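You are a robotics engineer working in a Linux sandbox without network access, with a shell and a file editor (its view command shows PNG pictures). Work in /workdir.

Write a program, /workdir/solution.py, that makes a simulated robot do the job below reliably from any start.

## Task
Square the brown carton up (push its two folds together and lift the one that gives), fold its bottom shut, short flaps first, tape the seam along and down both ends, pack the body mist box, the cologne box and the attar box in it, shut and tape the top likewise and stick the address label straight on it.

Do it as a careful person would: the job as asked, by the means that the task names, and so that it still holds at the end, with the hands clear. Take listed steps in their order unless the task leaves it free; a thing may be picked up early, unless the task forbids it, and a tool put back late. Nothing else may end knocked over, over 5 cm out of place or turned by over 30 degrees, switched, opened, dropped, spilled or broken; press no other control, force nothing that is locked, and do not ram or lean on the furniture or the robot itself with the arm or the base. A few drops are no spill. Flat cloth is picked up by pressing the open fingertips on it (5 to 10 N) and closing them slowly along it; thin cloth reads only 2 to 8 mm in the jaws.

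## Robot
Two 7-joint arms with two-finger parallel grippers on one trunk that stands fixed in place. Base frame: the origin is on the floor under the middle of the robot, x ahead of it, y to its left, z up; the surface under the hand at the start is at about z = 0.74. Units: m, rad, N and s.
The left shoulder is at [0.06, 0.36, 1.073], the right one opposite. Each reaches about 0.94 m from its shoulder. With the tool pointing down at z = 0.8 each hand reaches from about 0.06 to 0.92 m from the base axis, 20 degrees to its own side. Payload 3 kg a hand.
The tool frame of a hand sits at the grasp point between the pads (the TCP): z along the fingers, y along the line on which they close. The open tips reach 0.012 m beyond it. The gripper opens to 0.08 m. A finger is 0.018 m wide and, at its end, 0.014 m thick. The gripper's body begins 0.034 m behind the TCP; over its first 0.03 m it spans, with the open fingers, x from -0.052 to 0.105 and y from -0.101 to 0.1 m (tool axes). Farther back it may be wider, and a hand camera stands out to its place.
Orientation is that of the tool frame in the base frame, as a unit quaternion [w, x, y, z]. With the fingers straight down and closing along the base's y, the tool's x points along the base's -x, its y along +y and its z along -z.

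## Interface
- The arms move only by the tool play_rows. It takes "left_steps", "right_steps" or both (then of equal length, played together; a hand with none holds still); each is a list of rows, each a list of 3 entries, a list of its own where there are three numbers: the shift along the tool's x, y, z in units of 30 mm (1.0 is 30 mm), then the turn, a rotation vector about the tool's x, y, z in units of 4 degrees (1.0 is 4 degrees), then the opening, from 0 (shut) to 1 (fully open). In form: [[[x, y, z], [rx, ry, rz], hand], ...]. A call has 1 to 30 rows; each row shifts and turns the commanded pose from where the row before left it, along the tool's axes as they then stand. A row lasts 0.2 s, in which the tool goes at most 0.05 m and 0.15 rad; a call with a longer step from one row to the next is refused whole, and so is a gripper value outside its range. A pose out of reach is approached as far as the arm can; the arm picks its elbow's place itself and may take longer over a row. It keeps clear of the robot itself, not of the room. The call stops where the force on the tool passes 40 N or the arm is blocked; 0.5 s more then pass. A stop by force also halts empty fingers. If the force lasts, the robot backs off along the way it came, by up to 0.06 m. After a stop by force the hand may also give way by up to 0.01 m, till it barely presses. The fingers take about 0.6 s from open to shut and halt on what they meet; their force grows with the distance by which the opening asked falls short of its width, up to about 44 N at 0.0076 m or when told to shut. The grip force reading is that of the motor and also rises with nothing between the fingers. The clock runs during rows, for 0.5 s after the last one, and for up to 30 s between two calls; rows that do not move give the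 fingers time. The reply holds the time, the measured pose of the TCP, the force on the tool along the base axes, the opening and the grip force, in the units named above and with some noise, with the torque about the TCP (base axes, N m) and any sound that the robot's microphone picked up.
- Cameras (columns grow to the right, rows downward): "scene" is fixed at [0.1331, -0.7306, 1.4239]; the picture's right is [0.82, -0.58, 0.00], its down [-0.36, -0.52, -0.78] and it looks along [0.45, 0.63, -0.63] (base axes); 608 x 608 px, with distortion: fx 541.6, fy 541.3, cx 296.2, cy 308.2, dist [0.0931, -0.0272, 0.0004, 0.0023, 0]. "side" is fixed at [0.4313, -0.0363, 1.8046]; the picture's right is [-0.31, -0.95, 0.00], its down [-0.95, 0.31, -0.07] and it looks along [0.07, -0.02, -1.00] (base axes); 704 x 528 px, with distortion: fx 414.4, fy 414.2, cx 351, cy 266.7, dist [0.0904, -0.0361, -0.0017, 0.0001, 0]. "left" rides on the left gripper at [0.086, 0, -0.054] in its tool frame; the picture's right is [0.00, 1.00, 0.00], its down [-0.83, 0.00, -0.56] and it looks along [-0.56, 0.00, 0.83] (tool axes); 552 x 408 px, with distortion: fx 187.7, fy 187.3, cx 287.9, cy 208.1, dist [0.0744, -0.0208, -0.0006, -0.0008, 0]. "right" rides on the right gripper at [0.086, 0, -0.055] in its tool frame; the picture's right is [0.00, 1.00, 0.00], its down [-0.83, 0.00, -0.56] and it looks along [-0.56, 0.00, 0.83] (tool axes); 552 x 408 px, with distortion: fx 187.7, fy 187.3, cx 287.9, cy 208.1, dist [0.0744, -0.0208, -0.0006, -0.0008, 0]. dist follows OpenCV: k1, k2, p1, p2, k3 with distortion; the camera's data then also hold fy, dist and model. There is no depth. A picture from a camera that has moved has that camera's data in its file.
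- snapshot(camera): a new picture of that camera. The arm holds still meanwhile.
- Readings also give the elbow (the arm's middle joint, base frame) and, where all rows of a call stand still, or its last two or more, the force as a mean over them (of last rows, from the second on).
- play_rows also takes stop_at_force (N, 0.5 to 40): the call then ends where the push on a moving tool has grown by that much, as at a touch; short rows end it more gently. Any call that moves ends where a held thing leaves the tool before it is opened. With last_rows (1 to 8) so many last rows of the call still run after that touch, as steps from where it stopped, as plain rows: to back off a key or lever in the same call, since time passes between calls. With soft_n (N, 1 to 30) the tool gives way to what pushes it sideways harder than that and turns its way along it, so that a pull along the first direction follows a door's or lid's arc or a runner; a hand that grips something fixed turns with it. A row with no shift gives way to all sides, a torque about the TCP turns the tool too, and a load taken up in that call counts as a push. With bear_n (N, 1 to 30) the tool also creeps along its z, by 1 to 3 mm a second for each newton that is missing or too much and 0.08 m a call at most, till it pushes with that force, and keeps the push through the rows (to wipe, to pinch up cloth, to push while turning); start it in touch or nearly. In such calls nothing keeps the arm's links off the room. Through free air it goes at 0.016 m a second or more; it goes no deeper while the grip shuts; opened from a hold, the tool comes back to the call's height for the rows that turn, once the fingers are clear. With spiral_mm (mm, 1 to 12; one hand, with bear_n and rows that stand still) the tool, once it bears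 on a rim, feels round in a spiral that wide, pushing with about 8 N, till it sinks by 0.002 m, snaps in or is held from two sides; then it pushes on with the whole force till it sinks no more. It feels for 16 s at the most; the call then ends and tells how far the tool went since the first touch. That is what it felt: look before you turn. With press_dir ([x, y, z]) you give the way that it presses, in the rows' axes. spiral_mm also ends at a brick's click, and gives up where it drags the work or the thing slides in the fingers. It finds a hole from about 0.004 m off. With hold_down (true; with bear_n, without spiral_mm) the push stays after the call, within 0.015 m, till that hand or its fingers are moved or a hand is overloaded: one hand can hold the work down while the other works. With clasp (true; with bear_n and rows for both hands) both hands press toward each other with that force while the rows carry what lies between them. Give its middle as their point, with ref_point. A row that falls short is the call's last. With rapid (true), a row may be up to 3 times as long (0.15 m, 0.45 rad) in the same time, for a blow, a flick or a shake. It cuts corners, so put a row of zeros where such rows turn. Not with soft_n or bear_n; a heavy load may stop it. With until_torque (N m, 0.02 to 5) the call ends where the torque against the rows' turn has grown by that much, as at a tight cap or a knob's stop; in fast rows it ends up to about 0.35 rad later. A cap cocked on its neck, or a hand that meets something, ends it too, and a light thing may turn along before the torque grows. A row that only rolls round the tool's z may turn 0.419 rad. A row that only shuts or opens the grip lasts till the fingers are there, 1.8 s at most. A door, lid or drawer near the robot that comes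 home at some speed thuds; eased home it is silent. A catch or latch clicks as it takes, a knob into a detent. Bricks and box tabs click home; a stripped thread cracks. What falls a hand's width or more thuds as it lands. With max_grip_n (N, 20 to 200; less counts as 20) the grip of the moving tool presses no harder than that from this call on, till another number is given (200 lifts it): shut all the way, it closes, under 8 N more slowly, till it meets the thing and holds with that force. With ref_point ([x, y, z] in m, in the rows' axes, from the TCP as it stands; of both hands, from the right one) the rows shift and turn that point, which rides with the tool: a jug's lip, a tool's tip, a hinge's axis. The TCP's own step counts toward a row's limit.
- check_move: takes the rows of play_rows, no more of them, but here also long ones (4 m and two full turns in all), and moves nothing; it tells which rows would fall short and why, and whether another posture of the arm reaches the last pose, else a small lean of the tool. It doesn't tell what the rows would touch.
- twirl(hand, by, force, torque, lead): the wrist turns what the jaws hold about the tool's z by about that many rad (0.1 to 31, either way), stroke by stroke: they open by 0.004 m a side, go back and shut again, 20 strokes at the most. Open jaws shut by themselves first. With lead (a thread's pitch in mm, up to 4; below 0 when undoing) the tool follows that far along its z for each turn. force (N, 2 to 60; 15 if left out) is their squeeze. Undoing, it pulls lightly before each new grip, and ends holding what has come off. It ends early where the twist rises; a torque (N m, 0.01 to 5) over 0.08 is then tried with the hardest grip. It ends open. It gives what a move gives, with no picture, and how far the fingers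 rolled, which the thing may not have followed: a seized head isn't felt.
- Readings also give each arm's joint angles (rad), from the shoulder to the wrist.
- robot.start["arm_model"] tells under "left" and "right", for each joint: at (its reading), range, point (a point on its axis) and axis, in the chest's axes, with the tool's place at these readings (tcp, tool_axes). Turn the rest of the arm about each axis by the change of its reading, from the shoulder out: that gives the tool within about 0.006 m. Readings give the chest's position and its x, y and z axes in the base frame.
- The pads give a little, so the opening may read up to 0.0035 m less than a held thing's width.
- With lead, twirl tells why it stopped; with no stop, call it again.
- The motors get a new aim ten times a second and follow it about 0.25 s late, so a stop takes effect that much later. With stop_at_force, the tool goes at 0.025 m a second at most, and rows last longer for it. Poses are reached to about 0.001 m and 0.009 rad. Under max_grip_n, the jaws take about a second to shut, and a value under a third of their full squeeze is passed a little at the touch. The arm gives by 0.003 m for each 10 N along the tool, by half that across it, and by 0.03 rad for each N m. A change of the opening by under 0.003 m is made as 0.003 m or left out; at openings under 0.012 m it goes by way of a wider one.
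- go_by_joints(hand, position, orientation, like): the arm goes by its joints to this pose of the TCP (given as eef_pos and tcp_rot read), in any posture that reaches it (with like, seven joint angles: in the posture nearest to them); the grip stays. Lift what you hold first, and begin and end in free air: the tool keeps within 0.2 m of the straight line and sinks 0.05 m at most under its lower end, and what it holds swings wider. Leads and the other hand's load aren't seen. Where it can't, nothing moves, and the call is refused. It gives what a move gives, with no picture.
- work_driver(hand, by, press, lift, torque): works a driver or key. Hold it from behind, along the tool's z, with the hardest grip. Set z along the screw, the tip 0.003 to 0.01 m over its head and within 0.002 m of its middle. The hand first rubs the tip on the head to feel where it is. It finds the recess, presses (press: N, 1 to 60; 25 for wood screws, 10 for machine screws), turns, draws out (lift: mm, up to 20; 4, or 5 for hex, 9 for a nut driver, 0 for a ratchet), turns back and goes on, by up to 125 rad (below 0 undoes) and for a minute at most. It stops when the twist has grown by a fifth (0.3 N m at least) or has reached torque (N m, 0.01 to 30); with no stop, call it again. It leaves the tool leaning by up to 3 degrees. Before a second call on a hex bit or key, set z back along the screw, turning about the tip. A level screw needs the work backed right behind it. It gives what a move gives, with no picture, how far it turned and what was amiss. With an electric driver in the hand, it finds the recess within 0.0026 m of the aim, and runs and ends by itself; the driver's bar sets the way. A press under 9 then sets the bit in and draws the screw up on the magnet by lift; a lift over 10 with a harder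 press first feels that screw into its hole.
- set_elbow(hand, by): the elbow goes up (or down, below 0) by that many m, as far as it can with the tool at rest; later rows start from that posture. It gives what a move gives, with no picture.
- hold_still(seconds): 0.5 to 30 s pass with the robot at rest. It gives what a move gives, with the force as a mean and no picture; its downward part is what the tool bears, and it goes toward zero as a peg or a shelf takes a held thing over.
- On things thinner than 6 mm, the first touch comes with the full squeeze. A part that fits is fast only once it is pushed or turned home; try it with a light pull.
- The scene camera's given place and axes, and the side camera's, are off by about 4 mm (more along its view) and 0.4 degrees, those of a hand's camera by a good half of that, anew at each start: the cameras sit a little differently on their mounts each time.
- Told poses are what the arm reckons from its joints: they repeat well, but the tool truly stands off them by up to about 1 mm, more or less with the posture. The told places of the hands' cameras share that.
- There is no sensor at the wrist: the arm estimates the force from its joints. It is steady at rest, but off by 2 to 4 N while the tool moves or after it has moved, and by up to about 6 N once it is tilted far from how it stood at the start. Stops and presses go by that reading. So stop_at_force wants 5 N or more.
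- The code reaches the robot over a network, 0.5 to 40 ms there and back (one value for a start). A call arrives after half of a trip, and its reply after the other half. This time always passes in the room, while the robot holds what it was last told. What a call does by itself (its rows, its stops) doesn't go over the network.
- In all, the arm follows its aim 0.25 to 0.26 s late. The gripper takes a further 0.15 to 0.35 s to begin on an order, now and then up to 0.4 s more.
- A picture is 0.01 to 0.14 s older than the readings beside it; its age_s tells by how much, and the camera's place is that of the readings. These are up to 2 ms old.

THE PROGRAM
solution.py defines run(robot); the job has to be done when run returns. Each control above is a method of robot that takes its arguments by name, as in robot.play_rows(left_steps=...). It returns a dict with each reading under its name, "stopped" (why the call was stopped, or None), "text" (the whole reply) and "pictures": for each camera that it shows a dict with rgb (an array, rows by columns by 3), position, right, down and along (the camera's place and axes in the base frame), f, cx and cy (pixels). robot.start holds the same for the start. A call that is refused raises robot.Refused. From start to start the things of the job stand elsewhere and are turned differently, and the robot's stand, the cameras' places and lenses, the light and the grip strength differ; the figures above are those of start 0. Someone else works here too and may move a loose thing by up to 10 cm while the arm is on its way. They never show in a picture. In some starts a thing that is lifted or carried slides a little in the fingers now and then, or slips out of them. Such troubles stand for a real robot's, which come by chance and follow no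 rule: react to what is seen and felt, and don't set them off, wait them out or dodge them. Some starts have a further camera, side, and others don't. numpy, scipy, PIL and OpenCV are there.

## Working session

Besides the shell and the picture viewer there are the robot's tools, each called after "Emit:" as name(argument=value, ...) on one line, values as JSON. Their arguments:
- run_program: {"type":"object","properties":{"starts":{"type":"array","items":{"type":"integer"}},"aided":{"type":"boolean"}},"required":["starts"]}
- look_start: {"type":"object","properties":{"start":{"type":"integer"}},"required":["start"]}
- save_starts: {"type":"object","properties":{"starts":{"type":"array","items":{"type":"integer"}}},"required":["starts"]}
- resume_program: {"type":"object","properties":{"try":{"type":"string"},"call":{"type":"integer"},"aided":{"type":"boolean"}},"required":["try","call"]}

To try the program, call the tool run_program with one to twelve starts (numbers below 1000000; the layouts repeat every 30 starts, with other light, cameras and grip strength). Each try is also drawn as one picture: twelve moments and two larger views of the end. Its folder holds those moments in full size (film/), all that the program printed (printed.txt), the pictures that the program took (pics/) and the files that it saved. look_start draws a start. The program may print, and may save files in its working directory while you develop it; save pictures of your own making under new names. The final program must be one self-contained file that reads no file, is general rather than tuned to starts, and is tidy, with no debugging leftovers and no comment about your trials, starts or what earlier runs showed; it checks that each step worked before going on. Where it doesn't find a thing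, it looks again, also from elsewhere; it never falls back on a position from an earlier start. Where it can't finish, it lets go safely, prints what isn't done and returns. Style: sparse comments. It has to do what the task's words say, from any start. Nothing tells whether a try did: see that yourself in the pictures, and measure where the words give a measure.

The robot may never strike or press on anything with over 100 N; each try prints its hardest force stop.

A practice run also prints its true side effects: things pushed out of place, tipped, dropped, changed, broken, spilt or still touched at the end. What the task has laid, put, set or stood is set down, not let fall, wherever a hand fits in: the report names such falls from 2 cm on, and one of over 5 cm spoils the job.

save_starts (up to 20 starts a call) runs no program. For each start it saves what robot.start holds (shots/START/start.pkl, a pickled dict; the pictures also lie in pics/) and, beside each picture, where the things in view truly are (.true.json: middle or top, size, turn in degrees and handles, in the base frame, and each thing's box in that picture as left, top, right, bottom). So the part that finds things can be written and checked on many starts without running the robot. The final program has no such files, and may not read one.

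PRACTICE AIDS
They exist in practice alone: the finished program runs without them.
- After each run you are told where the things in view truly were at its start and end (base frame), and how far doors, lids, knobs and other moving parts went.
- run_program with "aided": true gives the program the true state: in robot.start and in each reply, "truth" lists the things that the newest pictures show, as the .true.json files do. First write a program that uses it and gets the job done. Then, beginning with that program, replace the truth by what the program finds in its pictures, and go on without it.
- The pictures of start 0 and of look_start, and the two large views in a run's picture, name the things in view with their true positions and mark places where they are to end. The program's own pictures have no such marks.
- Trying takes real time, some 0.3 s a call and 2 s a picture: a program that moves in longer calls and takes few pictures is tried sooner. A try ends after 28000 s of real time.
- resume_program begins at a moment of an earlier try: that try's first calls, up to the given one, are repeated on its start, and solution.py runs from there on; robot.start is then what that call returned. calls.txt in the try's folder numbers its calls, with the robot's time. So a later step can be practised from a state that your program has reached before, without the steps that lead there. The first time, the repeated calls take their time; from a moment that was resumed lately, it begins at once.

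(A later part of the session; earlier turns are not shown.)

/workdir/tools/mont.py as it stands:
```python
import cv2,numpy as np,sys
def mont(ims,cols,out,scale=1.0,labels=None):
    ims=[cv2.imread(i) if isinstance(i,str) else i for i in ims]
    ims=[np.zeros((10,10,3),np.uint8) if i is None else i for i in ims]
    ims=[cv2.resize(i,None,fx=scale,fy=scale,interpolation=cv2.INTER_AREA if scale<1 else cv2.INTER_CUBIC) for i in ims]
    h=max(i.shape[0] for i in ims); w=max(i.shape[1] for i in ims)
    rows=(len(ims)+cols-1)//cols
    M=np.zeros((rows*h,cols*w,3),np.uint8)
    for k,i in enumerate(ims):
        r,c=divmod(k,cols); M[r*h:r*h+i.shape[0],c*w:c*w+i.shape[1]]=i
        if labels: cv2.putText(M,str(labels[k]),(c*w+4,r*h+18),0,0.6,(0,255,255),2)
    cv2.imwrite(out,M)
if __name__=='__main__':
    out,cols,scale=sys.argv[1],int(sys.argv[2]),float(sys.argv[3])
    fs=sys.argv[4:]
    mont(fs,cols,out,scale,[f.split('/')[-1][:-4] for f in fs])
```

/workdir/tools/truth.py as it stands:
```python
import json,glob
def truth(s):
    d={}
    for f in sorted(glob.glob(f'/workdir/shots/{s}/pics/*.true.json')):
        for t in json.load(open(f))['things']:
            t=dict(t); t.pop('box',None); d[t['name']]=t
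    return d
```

View /workdir/tmp/a.png

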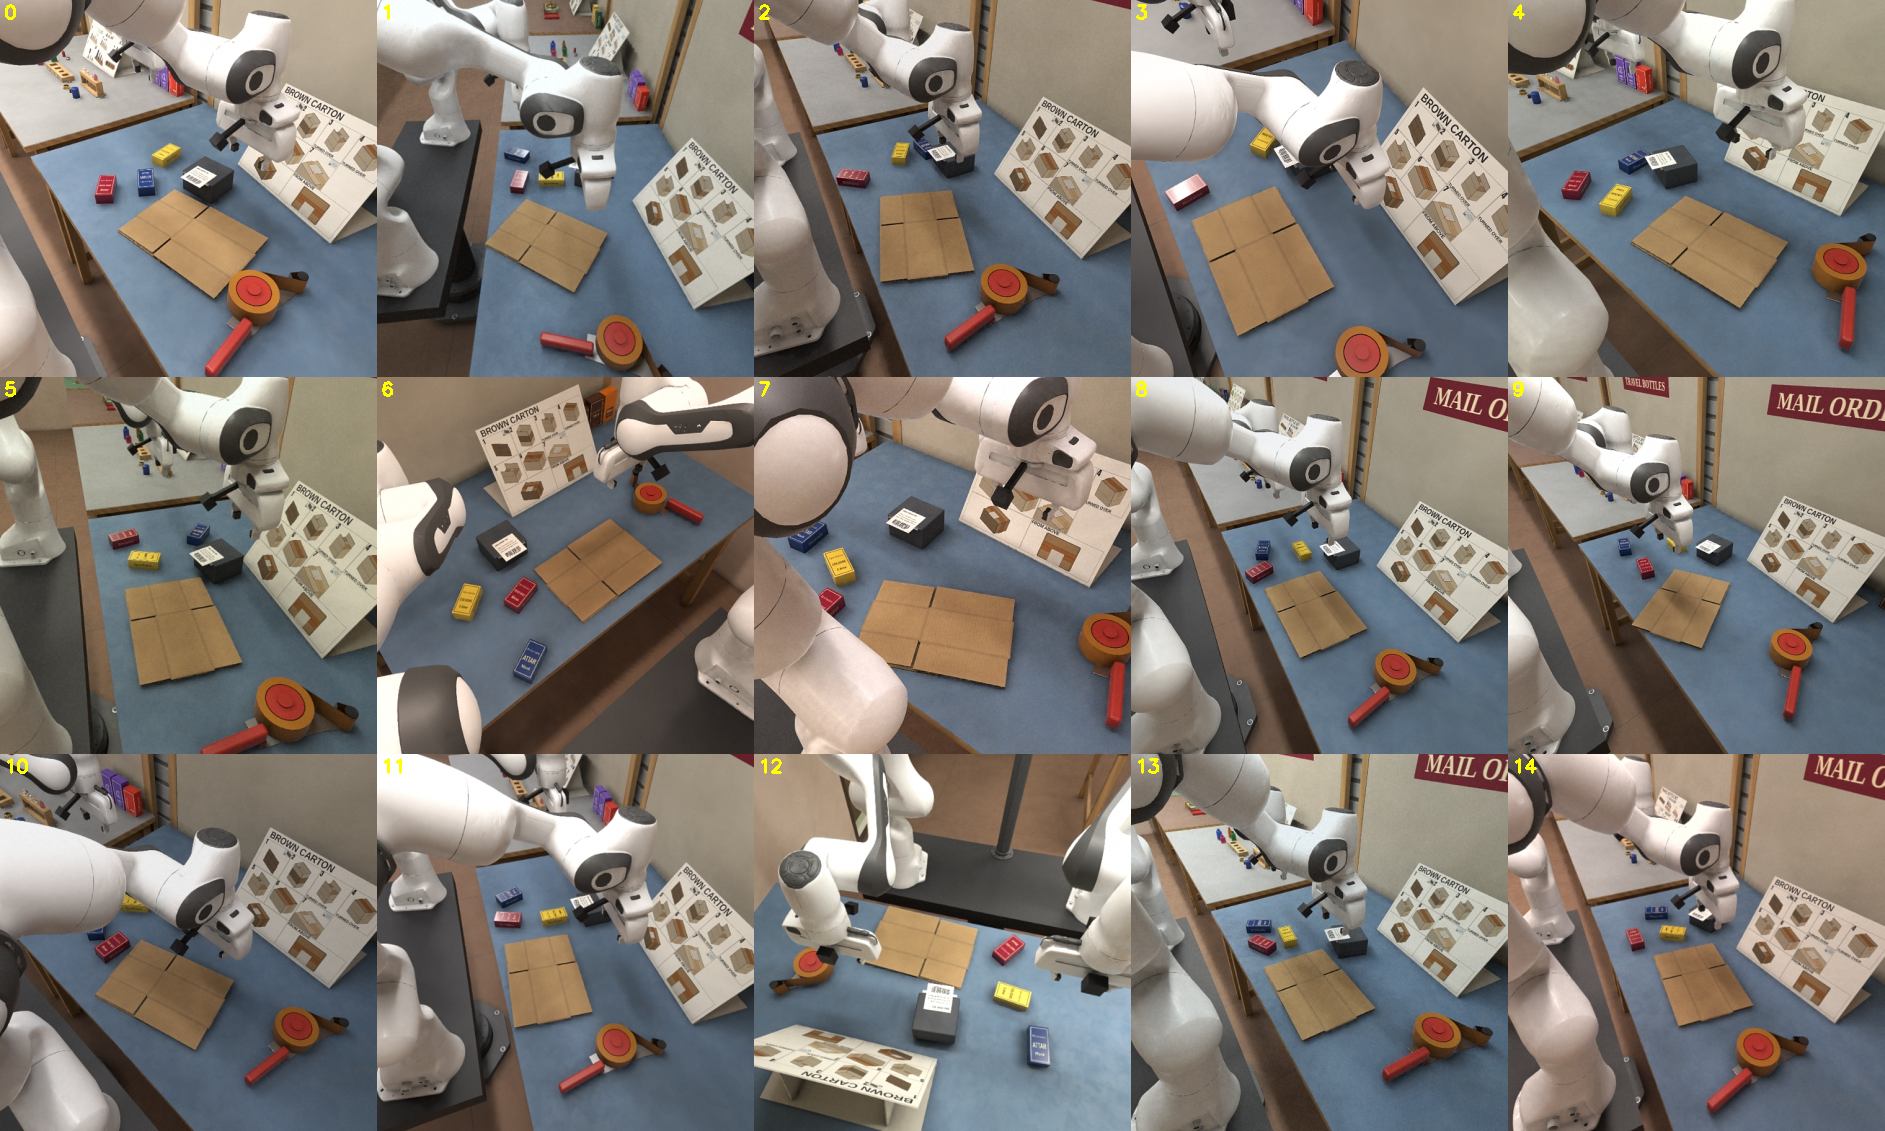

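View /workdir/tmp/b.png

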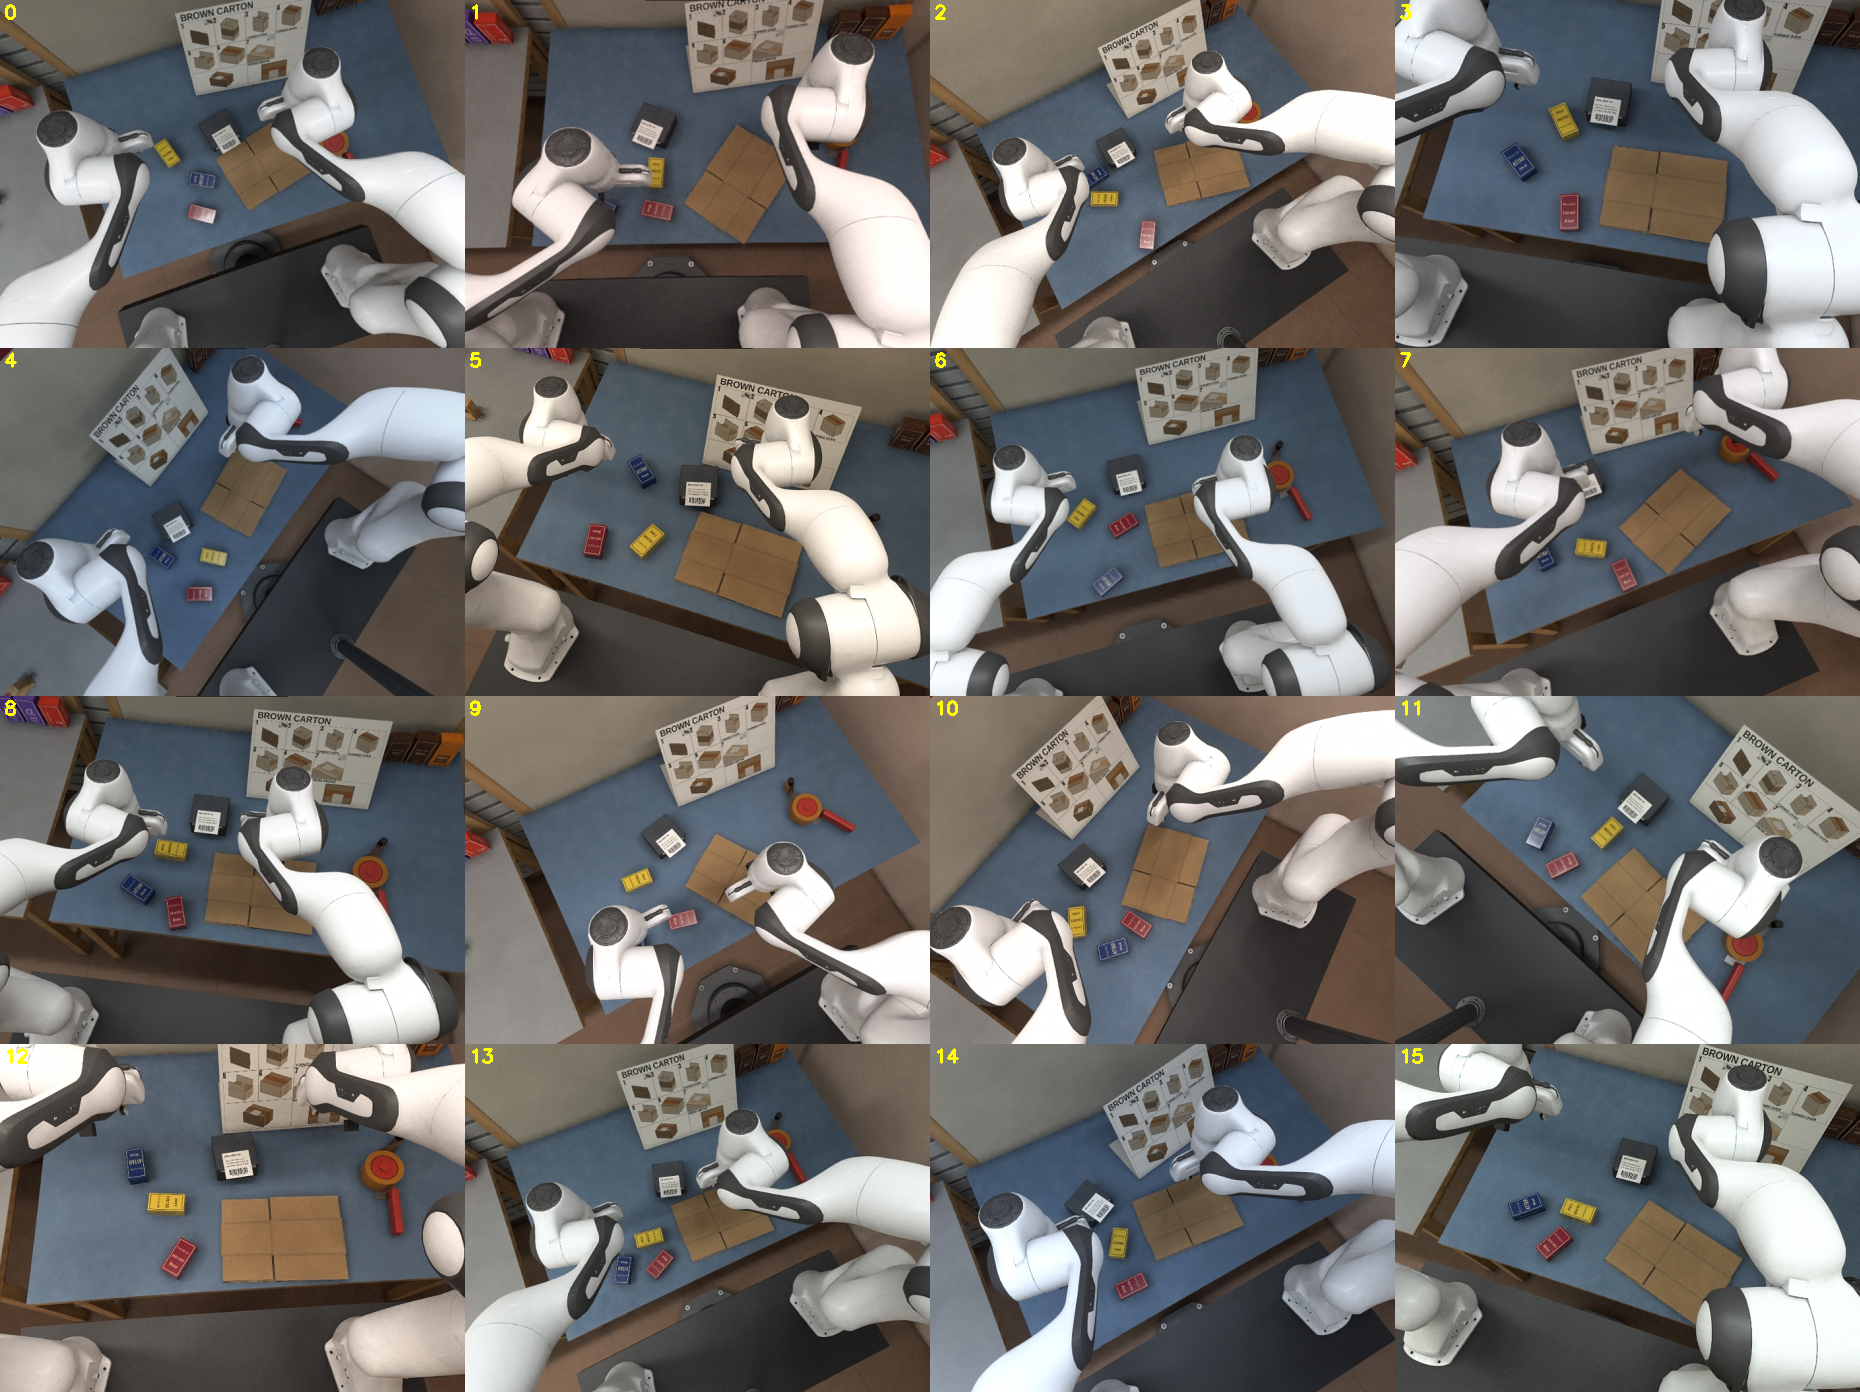

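```bash
cd /workdir; python3 - <<'E'
import sys,pickle; sys.path.insert(0,'tools')
from truth import *
for i in range(20,34):
    t=truth(i)
    print(i,end=' ')
    for n in ['brown carton inside','red tape gun','address label','body mist box','cologne box','attar box']:
        if n in t: print(n[:5],t[n].get('centre',t[n].get('top'))[:2],t[n]['yaw'],end=' | ')
    print()
for i in range(40):
    t=truth(i)
    if 'carton leaflet' in t: print(i,t['carton leaflet'])
names=set()
for i in range(40): names|=set(truth(i))
print(names)
for i in range(0,40,3):
    s=pickle.load(open(f'shots/{i}/start.pkl','rb'))
    print(i,s['left_eef_pos'],s['right_eef_pos'],s['left_tcp_rot'],s['chest position'],s['pictures']['scene']['position'],s['pictures']['scene']['rgb'].shape,s['pictures']['scene']['f'],s['pictures']['left']['rgb'].shape,s['pictures']['left']['f'],s['pictures']['left']['model'],s['pictures']['left']['position']-s['left_eef_pos'],s['pictures']['left']['along'],s['arm_model']['left']['point'][0])
E
mkdir -p src; cat > src/x0.py <<'E'
import numpy as np, cv2, json, time
from scipy.spatial.transform import Rotation as Rot
def unit(v):
    v=np.asarray(v,float); return v/np.linalg.norm(v)
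def frame(z,xh):
    z=unit(z); x=unit(np.asarray(xh,float)-np.dot(xh,z)*z); return np.column_stack([x,np.cross(z,x),z])
class B:
    def __init__(s,robot):
        s.r=robot; s.last=robot.start; s.g={h:min(1,robot.start[h+'_grip_width']/0.08) for h in('left','right')}
    def pose(s,h):
        q=s.last[h+'_tcp_rot']; return np.array(s.last[h+'_eef_pos']),Rot.from_quat([q[1],q[2],q[3],q[0]]).as_matrix()
    def go(s,h,p,R,g=None,v=0.04,**kw):
        p0,R0=s.pose(h); rv=Rot.from_matrix(R0.T@R).as_rotvec()
        if g is not None: s.g[h]=g
        n=int(max(np.linalg.norm(p-p0)/v,np.linalg.norm(rv)/0.14))+1
        rows=[]
        for k in range(n):
            Rk=R0@Rot.from_rotvec(rv*k/n).as_matrix()
            rows.append([(Rk.T@(p-p0)/n/0.03).tolist(),(np.degrees(rv)/n/4).tolist(),s.g[h]])
        for i in range(0,n,30):
            t=time.time(); s.last=s.r.play_rows(**{h+'_steps':rows[i:i+30]},**kw)
            print(h,'->',np.round(p,3),s.last[h+'_eef_pos'],s.last['stopped'],list(s.last.get('pictures',{})),round(time.time()-t,2),s.last['clock'])
    def view(s,h,cam,at,up):
        al=unit(np.array(at)-cam); dn=unit(-np.array(up)+np.dot(up,al)*al); rt=np.cross(dn,al)
        C=np.column_stack([rt,dn,al]); Ct=np.array([[0,1,0],[-0.827,0,-0.562],[-0.562,0,0.827]]).T
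        R=Rot.from_matrix(C@Ct.T).as_matrix(); p=np.array(cam)-R@[0.086,0,-0.054]
        s.go(h,p,R); t=time.time(); r=s.r.snapshot(camera=h); print('snap',time.time()-t,list(r)); return r
def run(robot):
    import os
    print(os.getcwd(), [a for a in dir(robot) if not a.startswith('_')])
    b=B(robot)
    r=b.view('right',[0.72,-0.28,1.0],[0.93,-0.28,0.87],[0,0,-1])
    print(b.last['text']); print(r['text']); print(r.get('truth'))
    b.view('right',[0.76,-0.18,0.99],[0.93,-0.18,0.89],[0,0,-1])
    b.view('right',[0.76,-0.38,0.99],[0.93,-0.38,0.89],[0,0,-1])
    b.view('right',[0.52,-0.47,0.97],[0.52,-0.47,0.77],[-1,0,0])
    b.view('right',[0.56,-0.47,0.91],[0.56,-0.47,0.77],[-1,0,0])
    robot.snapshot(camera='side'); robot.snapshot(camera='scene')
E
cp src/x0.py solution.py
```

```text
20 brown [0.355, -0.187] -87.0 | addre [0.658, -0.171] -99.0 | body  [0.384, 0.005] 175.0 | colog [0.557, 0.024] -87.0 | attar [0.533, 0.162] -67.0 | 
21 brown [0.419, -0.187] -51.0 | addre [0.674, 0.081] -53.0 | body  [0.533, 0.206] 75.0 | colog [0.546, 0.051] -66.0 | attar [0.409, 0.199] 153.0 | 
22 brown [0.359, -0.108] -78.0 | red t [0.542, -0.476] 2.0 | addre [0.635, 0.027] -81.0 | body  [0.445, 0.163] -51.0 | colog [0.591, 0.179] -90.0 | attar [0.311, 0.082] -91.0 | 
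23 brown [0.38, -0.195] -60.0 | addre [0.634, 0.026] -61.0 | body  [0.336, 0.109] 32.0 | colog [0.5, 0.031] -38.0 | attar [0.44, 0.257] -176.0 | 
24 brown [0.388, -0.174] -104.0 | addre [0.606, -0.088] -70.0 | body  [0.354, 0.035] -152.0 | colog [0.569, 0.084] 153.0 | attar [0.359, 0.159] 115.0 | 
25 brown [0.414, -0.122] -66.0 | addre [0.635, 0.029] -50.0 | body  [0.377, 0.074] -92.0 | colog [0.371, 0.17] 127.0 | attar [0.496, 0.188] -136.0 | 
26 brown [0.612, -0.203] -102.0 | addre [0.857, -0.074] -80.0 | body  [0.61, 0.053] -56.0 | colog [0.767, 0.071] -84.0 | attar [0.665, 0.176] -170.0 | 
27 brown [0.379, -0.196] -66.0 | addre [0.634, 0.032] -118.0 | body  [0.481, 0.156] -20.0 | colog [0.364, 0.192] -170.0 | attar [0.486, 0.021] 97.0 | 
28 brown [0.534, -0.206] -106.0 | addre [0.76, -0.007] -102.0 | body  [0.639, -0.031] 97.0 | colog [0.586, 0.174] 45.0 | attar [0.462, 0.038] 43.0 | 
29 brown [0.45, -0.19] -90.0 | addre [0.688, -0.06] -90.0 | body  [0.433, -0.021] 74.0 | colog [0.574, -0.021] 150.0 | attar [0.436, 0.154] 40.0 | 
30 brown [0.455, -0.158] -76.0 | red t [0.469, -0.477] 13.0 | addre [0.636, -0.085] -77.0 | body  [0.406, 0.089] -33.0 | colog [0.665, 0.143] -73.0 | attar [0.525, 0.048] 152.0 | 
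31 brown [0.388, -0.29] -35.0 | addre [0.623, 0.015] -113.0 | body  [0.376, -0.015] 167.0 | colog [0.503, -0.007] 86.0 | attar [0.362, 0.162] 63.0 | 
32 brown [0.376, -0.178] -108.0 | red t [0.454, -0.556] 10.0 | addre [0.588, -0.01] -90.0 | body  [0.279, 0.058] -126.0 | colog [0.482, 0.129] -32.0 | attar [0.58, 0.123] 5.0 | 
33 brown [0.35, -0.14] -90.0 | red t [0.454, -0.556] 10.0 | addre [0.588, -0.01] -90.0 | body  [0.294, 0.041] -79.0 | colog [0.56, 0.113] 125.0 | attar [0.416, 0.213] -43.0 | 
3 {'name': 'carton leaflet', 'centre': [0.839, -0.33, 0.873], 'size': [0.42, 0.193, 0.265], 'yaw': -90.0, 'tilt': 0, 'foot_top_z': [0.74, 1.005]}
5 {'name': 'carton leaflet', 'centre': [0.802, -0.116, 0.873], 'size': [0.42, 0.193, 0.265], 'yaw': -89.0, 'tilt': 0, 'foot_top_z': [0.74, 1.005]}
11 {'name': 'carton leaflet', 'centre': [0.889, -0.28, 0.873], 'size': [0.42, 0.193, 0.265], 'yaw': -90.0, 'tilt': 0, 'foot_top_z': [0.74, 1.005]}
12 {'name': 'carton leaflet', 'centre': [0.803, -0.255, 0.873], 'size': [0.42, 0.193, 0.265], 'yaw': -89.0, 'tilt': 0, 'foot_top_z': [0.74, 1.005]}
15 {'name': 'carton leaflet', 'centre': [0.879, -0.303, 0.873], 'size': [0.42, 0.193, 0.265], 'yaw': -93.0, 'tilt': 0, 'foot_top_z': [0.74, 1.005]}
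18 {'name': 'carton leaflet', 'centre': [0.753, -0.317, 0.873], 'size': [0.42, 0.193, 0.265], 'yaw': -83.0, 'tilt': 0, 'foot_top_z': [0.74, 1.005]}
22 {'name': 'carton leaflet', 'centre': [0.845, -0.294, 0.873], 'size': [0.42, 0.193, 0.265], 'yaw': -82.0, 'tilt': 0, 'foot_top_z': [0.74, 1.005]}
27 {'name': 'carton leaflet', 'centre': [0.869, -0.384, 0.873], 'size': [0.42, 0.193, 0.265], 'yaw': -86.0, 'tilt': 0, 'foot_top_z': [0.74, 1.005]}
32 {'name': 'carton leaflet', 'centre': [0.839, -0.33, 0.873], 'size': [0.42, 0.193, 0.265], 'yaw': -90.0, 'tilt': 0, 'foot_top_z': [0.74, 1.005]}
33 {'name': 'carton leaflet', 'centre': [0.839, -0.33, 0.873], 'size': [0.42, 0.193, 0.265], 'yaw': -90.0, 'tilt': 0, 'foot_top_z': [0.74, 1.005]}
35 {'name': 'carton leaflet', 'centre': [0.802, -0.116, 0.873], 'size': [0.42, 0.193, 0.265], 'yaw': -89.0, 'tilt': 0, 'foot_top_z': [0.74, 1.005]}
37 {'name': 'carton leaflet', 'centre': [0.845, -0.323, 0.873], 'size': [0.42, 0.193, 0.265], 'yaw': -94.0, 'tilt': 0, 'foot_top_z': [0.74, 1.005]}
{'cologne box', 'brown carton front top flap', 'brown carton left bottom flap', 'brown carton right wall', 'brown carton back top flap', 'label feeder', 'brown carton left wall', 'brown carton back wall', 'attar box', 'red tape gun', 'brown carton back bottom flap', 'brown carton left top flap', 'body mist box', 'brown carton inside', 'address label', 'brown carton front bottom flap', 'brown carton', 'brown carton right top flap', 'carton leaflet', 'brown carton right bottom flap'}
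0 [0.6411, 0.2165, 1.0371] [0.622, -0.2822, 1.0025] [0.0, 0.0, 1.0, 0.0] [0.0002, 0.0002, 1.073] [ 0.1331 -0.7306  1.4239] (608, 608, 3) 541.6 (408, 552, 3) 187.7 radial [-0.0854 -0.0009  0.0539] [ 0.563   0.0012 -0.8264] [0.06, 0.36, 0.0]
3 [0.4985, 0.2006, 1.0656] [0.5938, -0.2704, 0.994] [-0.001, 0.001, 1.0, 0.0] [-0.0, 0.0, 1.073] [ 0.3011 -0.6904  1.6947] (608, 608, 3) 671.5 (408, 552, 3) 187.7 radial [-0.0854 -0.0005  0.0538] [ 0.5614 -0.002  -0.8276] [0.06, 0.36, 0.0]
6 [0.6255, 0.1416, 1.042] [0.4987, -0.369, 1.0831] [0.0, -0.001, 1.0, 0.0] [-0.0, 0.0, 1.073] [0.055  0.2003 1.6879] (608, 608, 3) 583.2 (408, 552, 3) 187.7 radial [-0.0855 -0.0009  0.0538] [ 0.5618  0.001  -0.8273] [0.06, 0.36, 0.0]
9 [0.5471, 0.1293, 1.0258] [0.5071, -0.2259, 1.0107] [0.001, 0.0, 1.0, 0.0] [-0.0001, 0.0, 1.073] [ 0.161  -0.8231  1.4312] (608, 608, 3) 437.0 (408, 552, 3) 187.7 radial [-0.0853 -0.0008  0.0535] [ 0.5624 -0.     -0.8269] [0.06, 0.36, 0.0]
12 [0.5577, 0.2126, 1.0805] [0.5867, -0.313, 1.0039] [0.0, 0.0, 1.0, 0.0] [-0.0, -0.0002, 1.0729] [0.9158 0.0061 1.6712] (608, 608, 3) 524.5 (408, 552, 3) 187.7 radial [-0.0851 -0.0009  0.0537] [ 5.614e-01 -2.000e-04 -8.275e-01] [0.06, 0.36, 0.0]
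15 [0.5598, 0.2627, 1.0496] [0.5984, -0.2153, 1.0128] [0.0, 0.001, 1.0, 0.0] [0.0, 0.0002, 1.0731] [ 0.3201 -0.9     1.4167] (608, 608, 3) 487.5 (408, 552, 3) 187.7 radial [-0.0851 -0.0007  0.0535] [ 5.630e-01  1.000e-04 -8.264e-01] [0.06, 0.36, 0.0]
18 [0.5106, 0.2158, 1.0321] [0.594, -0.2851, 1.0317] [0.0, 0.0, 1.0, 0.0] [0.0, 0.0, 1.0731] [ 0.0744 -0.8069  1.4795] (608, 608, 3) 624.1 (408, 552, 3) 187.7 radial [-0.0851 -0.0008  0.0539] [ 5.629e-01  4.000e-04 -8.266e-01] [0.06, 0.36, 0.0]
21 [0.5832, 0.2106, 1.0115] [0.5807, -0.2284, 1.053] [0.0, 0.0, 1.0, 0.0] [0.0001, -0.0001, 1.0729] [ 0.1662 -0.8099  1.4386] (608, 608, 3) 433.5 (408, 552, 3) 187.7 radial [-0.0853 -0.0009  0.0537] [ 0.562   0.0011 -0.8271] [0.06, 0.36, 0.0]
24 [0.6389, 0.2012, 1.0413] [0.49, -0.2725, 1.0818] [0.0, 0.0, 1.0, 0.0] [0.0001, -0.0002, 1.0731] [ 0.1744 -0.6644  1.617 ] (608, 608, 3) 541.6 (408, 552, 3) 187.7 radial [-0.0854 -0.0008  0.0539] [ 0.5628  0.0015 -0.8266] [0.06, 0.36, 0.0]
27 [0.5508, 0.1786, 1.0452] [0.6042, -0.239, 1.0818] [0.0, 0.001, 1.0, 0.0] [-0.0001, -0.0001, 1.0729] [ 0.2193 -0.8539  1.5484] (608, 608, 3) 488.8 (408, 552, 3) 187.7 radial [-0.0854 -0.0005  0.0537] [ 0.5621 -0.0009 -0.8271] [0.06, 0.36, 0.0]
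30 [0.5191, 0.216, 1.0278] [0.5837, -0.2598, 1.0595] [0.0, 0.0, 1.0, 0.0] [-0.0002, 0.0, 1.0728] [0.4042 0.6785 1.3484] (608, 608, 3) 527.5 (408, 552, 3) 187.7 radial [-0.0859 -0.0008  0.0536] [ 0.5616 -0.0015 -0.8274] [0.06, 0.36, 0.0]
33 [0.5124, 0.23, 1.0551] [0.6231, -0.3111, 1.0788] [0.0, 0.0, 1.0, 0.0] [-0.0, -0.0001, 1.073] [ 0.1538 -0.8461  1.5083] (608, 608, 3) 523.6 (408, 552, 3) 187.7 radial [-0.0852 -0.0008  0.0539] [ 5.627e-01  1.000e-04 -8.267e-01] [0.06, 0.36, 0.0]
36 [0.5145, 0.1204, 1.0278] [0.489, -0.3179, 0.9902] [0.001, 0.001, 1.0, 0.0] [-0.0, 0.0, 1.0731] [ 0.9809 -0.625   1.6479] (608, 608, 3) 485.3 (408, 552, 3) 187.7 radial [-0.0853 -0.0005  0.0539] [ 5.619e-01  1.000e-04 -8.272e-01] [0.06, 0.36, 0.0]
39 [0.5589, 0.2313, 1.0578] [0.644, -0.2676, 1.029] [0.0, 0.0, 1.0, 0.0] [0.0002, 0.0001, 1.0728] [ 0.3839 -0.8214  1.5601] (608, 608, 3) 475.5 (408, 552, 3) 187.7 radial [-0.0853 -0.0008  0.0537] [ 5.616e-01 -2.000e-04 -8.275e-01] [0.06, 0.36, 0.0]
```

Emit:
run_program(starts=[0], aided=true)

```text
start 0: the program ran to its end; ended at 10 s after 12 calls; force stops 0; side effects: none; picture: runs/003_start0/film.png
truly, at the start (base frame, m): brown carton middle [0.498, -0.147, 0.742], turned -76.0 degrees; body mist box middle [0.406, 0.089, 0.758], turned -33.0 degrees; brown carton inside top [0.455, -0.158, 0.813], turned -76.0 degrees; cologne box middle [0.665, 0.143, 0.758], turned -73.0 degrees; attar box middle [0.525, 0.048, 0.758], turned 152.0 degrees; address label middle [0.636, -0.085, 0.815], turned -77.0 degrees; brown carton back top flap middle [0.616, -0.262, 0.751], turned to 0.0 degrees (shut 90.0, open 0.0); brown carton right top flap middle [0.62, -0.292, 0.744], turned to -0.0 degrees (shut 90.0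, open 0.0); brown carton back wall middle [0.533, -0.283, 0.751], turned to 178.0 degrees (shut 90.0, open 0.0); brown carton right wall middle [0.54, -0.312, 0.744], turned to 2.0 degrees (shut 90.0, open 0.0); brown carton back bottom flap middle [0.449, -0.304, 0.751], turned to 0.0 degrees (shut 90.0, open 0.0); brown carton front top flap middle [0.582, -0.126, 0.742], turned to 0.0 degrees (shut 90.0, open 0.0); brown carton right bottom flap middle [0.46, -0.332, 0.744], turned to -0.0 degrees (shut 90.0, open 0.0); label feeder middle [0.678, -0.076, 0.777], turned -77.0 degrees; brown carton left top flap middle [0.571, -0.098, 0.748], turned to 0.0 degrees (shut 90.0, open 0.0); red tape gun middle [0.469, -0.477, 0.769], turned 13.0 degrees
truly, at the end (base frame, m): brown carton middle [0.498, -0.147, 0.742], turned -76.0 degrees; body mist box middle [0.406, 0.089, 0.758], turned -33.0 degrees; brown carton inside top [0.455, -0.158, 0.813], turned -76.0 degrees; cologne box middle [0.665, 0.143, 0.758], turned -73.0 degrees; attar box middle [0.525, 0.048, 0.758], turned 152.0 degrees; address label middle [0.636, -0.085, 0.815], turned -77.0 degrees; red tape gun middle [0.469, -0.477, 0.769], turned 13.0 degrees; brown carton right wall middle [0.54, -0.312, 0.744], turned to 2.0 degrees (shut 90.0, open 0.0); brown carton right top flap middle [0.62, -0.292, 0.744], turned to -0.0 degrees (shut 90.0, open 0.0); brown carton right bottom flap middle [0.46, -0.332, 0.744], turned to -0.0 degrees (shut 90.0, open 0.0); brown carton back wall middle [0.533, -0.283, 0.751], turned to 178.0 degrees (shut 90.0, open 0.0); brown carton back top flap middle [0.616, -0.262, 0.751], turned to 0.0 degrees (shut 90.0, open 0.0); brown carton back bottom flap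 middle [0.449, -0.304, 0.751], turned to 0.0 degrees (shut 90.0, open 0.0); brown carton front top flap middle [0.582, -0.126, 0.742], turned to 0.0 degrees (shut 90.0, open 0.0); brown carton front bottom flap middle [0.415, -0.169, 0.742], turned to 0.0 degrees (shut 90.0, open 0.0); brown carton left wall middle [0.491, -0.118, 0.748], turned to 2.0 degrees (shut 90.0, open 0.0)
truly, parts that move: brown carton back top flap turns from 90 (shut) to 0 (open) degrees: 0 at the start, 0 to 0 on the way, 0 at the end; brown carton right top flap turns from 90 (shut) to 0 (open) degrees: -0 at the start, -0 to -0 on the way, -0 at the end; brown carton back wall turns from 90 (shut) to 0 (open) degrees: 178 at the start, 178 to 178 on the way, 178 at the end; brown carton right wall turns from 90 (shut) to 0 (open) degrees: 2 at the start, 2 to 2 on the way, 2 at the end; brown carton back bottom flap turns from 90 (shut) to 0 (open) degrees: 0 at the start, 0 to 0 on the way, 0 at the end; brown carton front top flap turns from 90 (shut) to 0 (open) degrees: 0 at the start, 0 to 0 on the way, 0 at the end; brown carton right bottom flap turns from 90 (shut) to 0 (open) degrees: -0 at the start, -0 to -0 on the way, -0 at the end; brown carton left top flap turns from 90 (shut) to 0 (open) degrees: 0 at the start, 0 to 0 on the way, 0 at the end
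], 'yaw': -97.0, 'tilt': 0, 'foot_top_z': [0.74, 1.005]}, {'name': 'brown carton back top flap', 'centre': [0.616, -0.262, 0.751], 'handles': [[0.643, -0.255, 0.751]], 'moves': 'turns', 'axis': [-0.25, 0.97, 0.0], 'pivot': [0.582, -0.27, 0.751], 'now': 0.0, 'shut_open': [90.0, 0.0]}, {'name': 'brown carton right top flap', 'centre': [0.62, -0.292, 0.744], 'handles': [[0.647, -0.285, 0.744]], 'moves': 'turns', 'axis': [0.25, -0.97, 0.03], 'pivot': [0.586, -0.301, 0.744], 'now': -0.0, 'shut_open': [90.0, 0.0]}, {'name': 'label feeder', 'centre': [0.678, -0.076, 0.777], 'size': [0.12, 0.118, 0.075], 'yaw': -77.0, 'tilt': 0, 'foot_top_z': [0.74, 0.815]}, {'name': 'brown carton right wall', 'centre': [0.54, -0.312, 0.744], 'moves': 'turns', 'axis': [-0.97, -0.25, 0.0], 'pivot': [0.523, -0.244, 0.743], 'now': 2.0, 'shut_open': [90.0, 0.0]}, {'name': 'brown carton back wall', 'centre': [0.533, -0.283, 0.751], 'moves': 'turns', 'axis': [-0.97, -0.25, 0.0], 'pivot': [0.557, -0.38, 0.749], 'now': 178.0, 'shut_open': [90.0, 0.0]}, {'name': 'brown carton front top flap', 'centre': [0.582, -0.126, 0.742], 'handles': [[0.608, -0.119, 0.742]], 'moves': 'turns', 'axis': [0.25, -0.97, 0.0], 'pivot': [0.547, -0.135, 0.742], 'now': 0.0, 'shut_open': [90.0, 0.0]}, {'name': 'brown carton left top flap', 'centre': [0.571, -0.098, 0.748], 'handles': [[0.597, -0.091, 0.748]], 'moves': 'turns', 'axis': [-0.25, 0.97, -0.03], 'pivot': [0.536, -0.107, 0.748], 'now': 0.0, 'shut_open': [90.0, 0.0]}, {'name': 'red tape gun', 'centre': [0.469, -0.477, 0.769], 'size': [0.307, 0.125, 0.058], 'yaw': 13.0, 'tilt': 0, 'foot_top_z': [0.74, 0.798], 'handles': [[0.382, -0.515, 0.769]]}, {'name': 'brown carton right bottom flap', 'centre': [0.46, -0.332, 0.744], 'handles': [[0.428, -0.317, 0.743]], 'moves': 'turns',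 'axis': [-0.25, 0.97, -0.03], 'pivot': [0.495, -0.324, 0.744], 'now': -0.0, 'shut_open': [90.0, 0.0]}]
right -> [ 0.861 -0.18   0.978] [0.8615, -0.1799, 0.979] None [] 0.6 3.0
snap 0.5572969913482666 ['stopped', 'text', 'taken', 'truth', 'pictures']
right -> [ 0.861 -0.38   0.978] [0.861, -0.3786, 0.9776] None [] 1.34 5.5
snap 0.6397476196289062 ['stopped', 'text', 'taken', 'truth', 'pictures']
right -> [ 0.561 -0.47   0.877] [0.5596, -0.47, 0.8788] None [] 1.26 8.1
snap 0.4655723571777344 ['stopped', 'text', 'taken', 'truth', 'pictures']
right -> [ 0.601 -0.47   0.817] [0.6011, -0.47, 0.8176] None [] 0.82 9.8
snap 0.40949535369873047 ['stopped', 'text', 'taken', 'truth', 'pictures']
```

```bash
cd /workdir; ls -R runs/003_start0 | head -60; head -c 2500 runs/003_start0/printed.txt; echo; cat runs/003_start0/calls.txt | cut -c1-200; python3 tools/mont.py tmp/a.png 2 1.7 $(ls runs/003_start0/pics/*right.png | tail -5)
```

```text
runs/003_start0:
calls.txt
film
film.png
pics
printed.txt
solution.py

runs/003_start0/film:
00_0s.png
01_0s.png
02_6s.png
03_6s.png
04_6s.png
05_6s.png
06_10s.png
07_10s.png
08_10s.png
09_10s.png
10_10s.png
11_10s.png

runs/003_start0/pics:
000_left.json
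000_left.png
000_right.json
000_right.png
000_scene.json
000_scene.png
000_side.json
000_side.png
002_right.json
002_right.png
004_right.json
004_right.png
007_right.json
007_right.png
009_right.json
009_right.png
011_right.json
011_right.png
012_side.json
012_side.png
013_scene.json
013_scene.png
/workdir/runs/003_start0 ['Refused', 'start']
right -> [ 0.821 -0.28   0.986] [0.8203, -0.2803, 0.9848] None [] 0.91 1.8
snap 0.5288851261138916 ['stopped', 'text', 'taken', 'truth', 'pictures']
clock: 1.8
left_eef_pos: [0.6413, 0.2166, 1.037]
left_tcp_rot: [0.0, 0.0, 1.0, 0.0]
left_wrist_force: [1.2, -0.9, -1.0]
left_wrist_torque: [0.13, 0.12, -0.03]
left_grip_width: 0.08
left_finger_force: 0.1
left_joint angles: [0.162, 0.182, 0.084, 1.925, -0.017, 1.035, 0.253]
left_elbow: [0.1951, 0.331, 1.3691]
right_eef_pos: [0.8203, -0.2803, 0.9848]
right_tcp_rot: [0.206, 0.0, 0.978, 0.002]
right_wrist_force: [-0.6, -0.6, -1.9]
right_wrist_torque: [0.35, -0.2, 0.0]
right_grip_width: 0.08
right_finger_force: 0.0
right_joint angles: [0.101, 0.569, 0.009, 1.618, -0.086, 0.543, 0.171]
right_elbow: [0.299, -0.3351, 1.295]
right joints allow a turn about the tool's z of: [2.443, -4.189]
chest position: [0.0004, 0.0002, 1.073]
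chest axes: [[1.0, 0.0001, -0.0001], [-0.0001, 1.0, 0.0001], [0.0001, -0.0001, 1.0]]
taken
[{'name': 'brown carton', 'centre': [0.498, -0.147, 0.742], 'size': [0.2, 0.101, 0.004], 'yaw': -76.0, 'tilt': 0, 'foot_top_z': [0.74, 0.743]}, {'name': 'body mist box', 'centre': [0.406, 0.089, 0.758], 'size': [0.052, 0.1, 0.036], 'yaw': -33.0, 'tilt': 0, 'foot_top_z': [0.74, 0.776]}, {'name': 'brown carton inside', 'top': [0.455, -0.158, 0.813], 'size': [0.188, 0.128], 'yaw': -76.0}, {'name': 'cologne box', 'centre': [0.665, 0.143, 0.758], 'size': [0.052, 0.1, 0.036], 'yaw': -73.0, 'tilt': 0, 'foot_top_z': [0.74, 0.776]}, {'name': 'attar box', 'centre': [0.525, 0.048, 0.758], 'size': [0.052, 0.1, 0.036], 'yaw': 152.0, 'tilt': 0, 'foot_top_z': [0.74, 0.776]}, {'name': 'address label', 'centre': [0.636, -0.085, 0.815], 'size': [0.076, 0.08, 0.0], 'yaw': -77.0, 'tilt': 0, 'foot_top_z': [0.814, 0.816]}, {'name': 'carton leaflet', 'centre': [0.921, -0.251, 0.873], 'size': [0.42, 0.193, 0.265], 'yaw': -97.0, 'tilt': 0, 'foot_top_z': [0.74, 1.005]}, {'name': 'brown carton back top flap', 'centre': [0.616, -0.262, 0.751], 'handles': [[0.643, -0.255, 0.751]], 'moves': 'turns', 'axis': [-0.25, 0.97, 0.0], 'pivot': [0.582, -0.27, 0.751], 'now': 0.0, 'shut_open': [90.0, 0.0]}, {'name': 'brown carton right top flap', 'centre': [0.62, -0.292, 0.744], 'handles': [[0.647, -0.285, 0.744]], 'moves': 'turns', 'axis': [0.25, -0.97, 0.03], 'pivot': [0.586, -0.301, 0.744], 'now': -0.0, 'shut_open': [90.0, 0.0]}, {'name': 'label feeder', 'centre': [0.678, -0.076, 0.777], 'size': [0
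1 1.8 s play_rows
2 1.8 s snapshot
3 3.0 s play_rows
4 3.0 s snapshot
5 5.5 s play_rows
6 5.6 s snapshot
7 8.1 s play_rows
8 8.1 s snapshot
9 9.8 s play_rows
10 9.8 s snapshot
11 9.9 s snapshot
12 9.9 s snapshot
```

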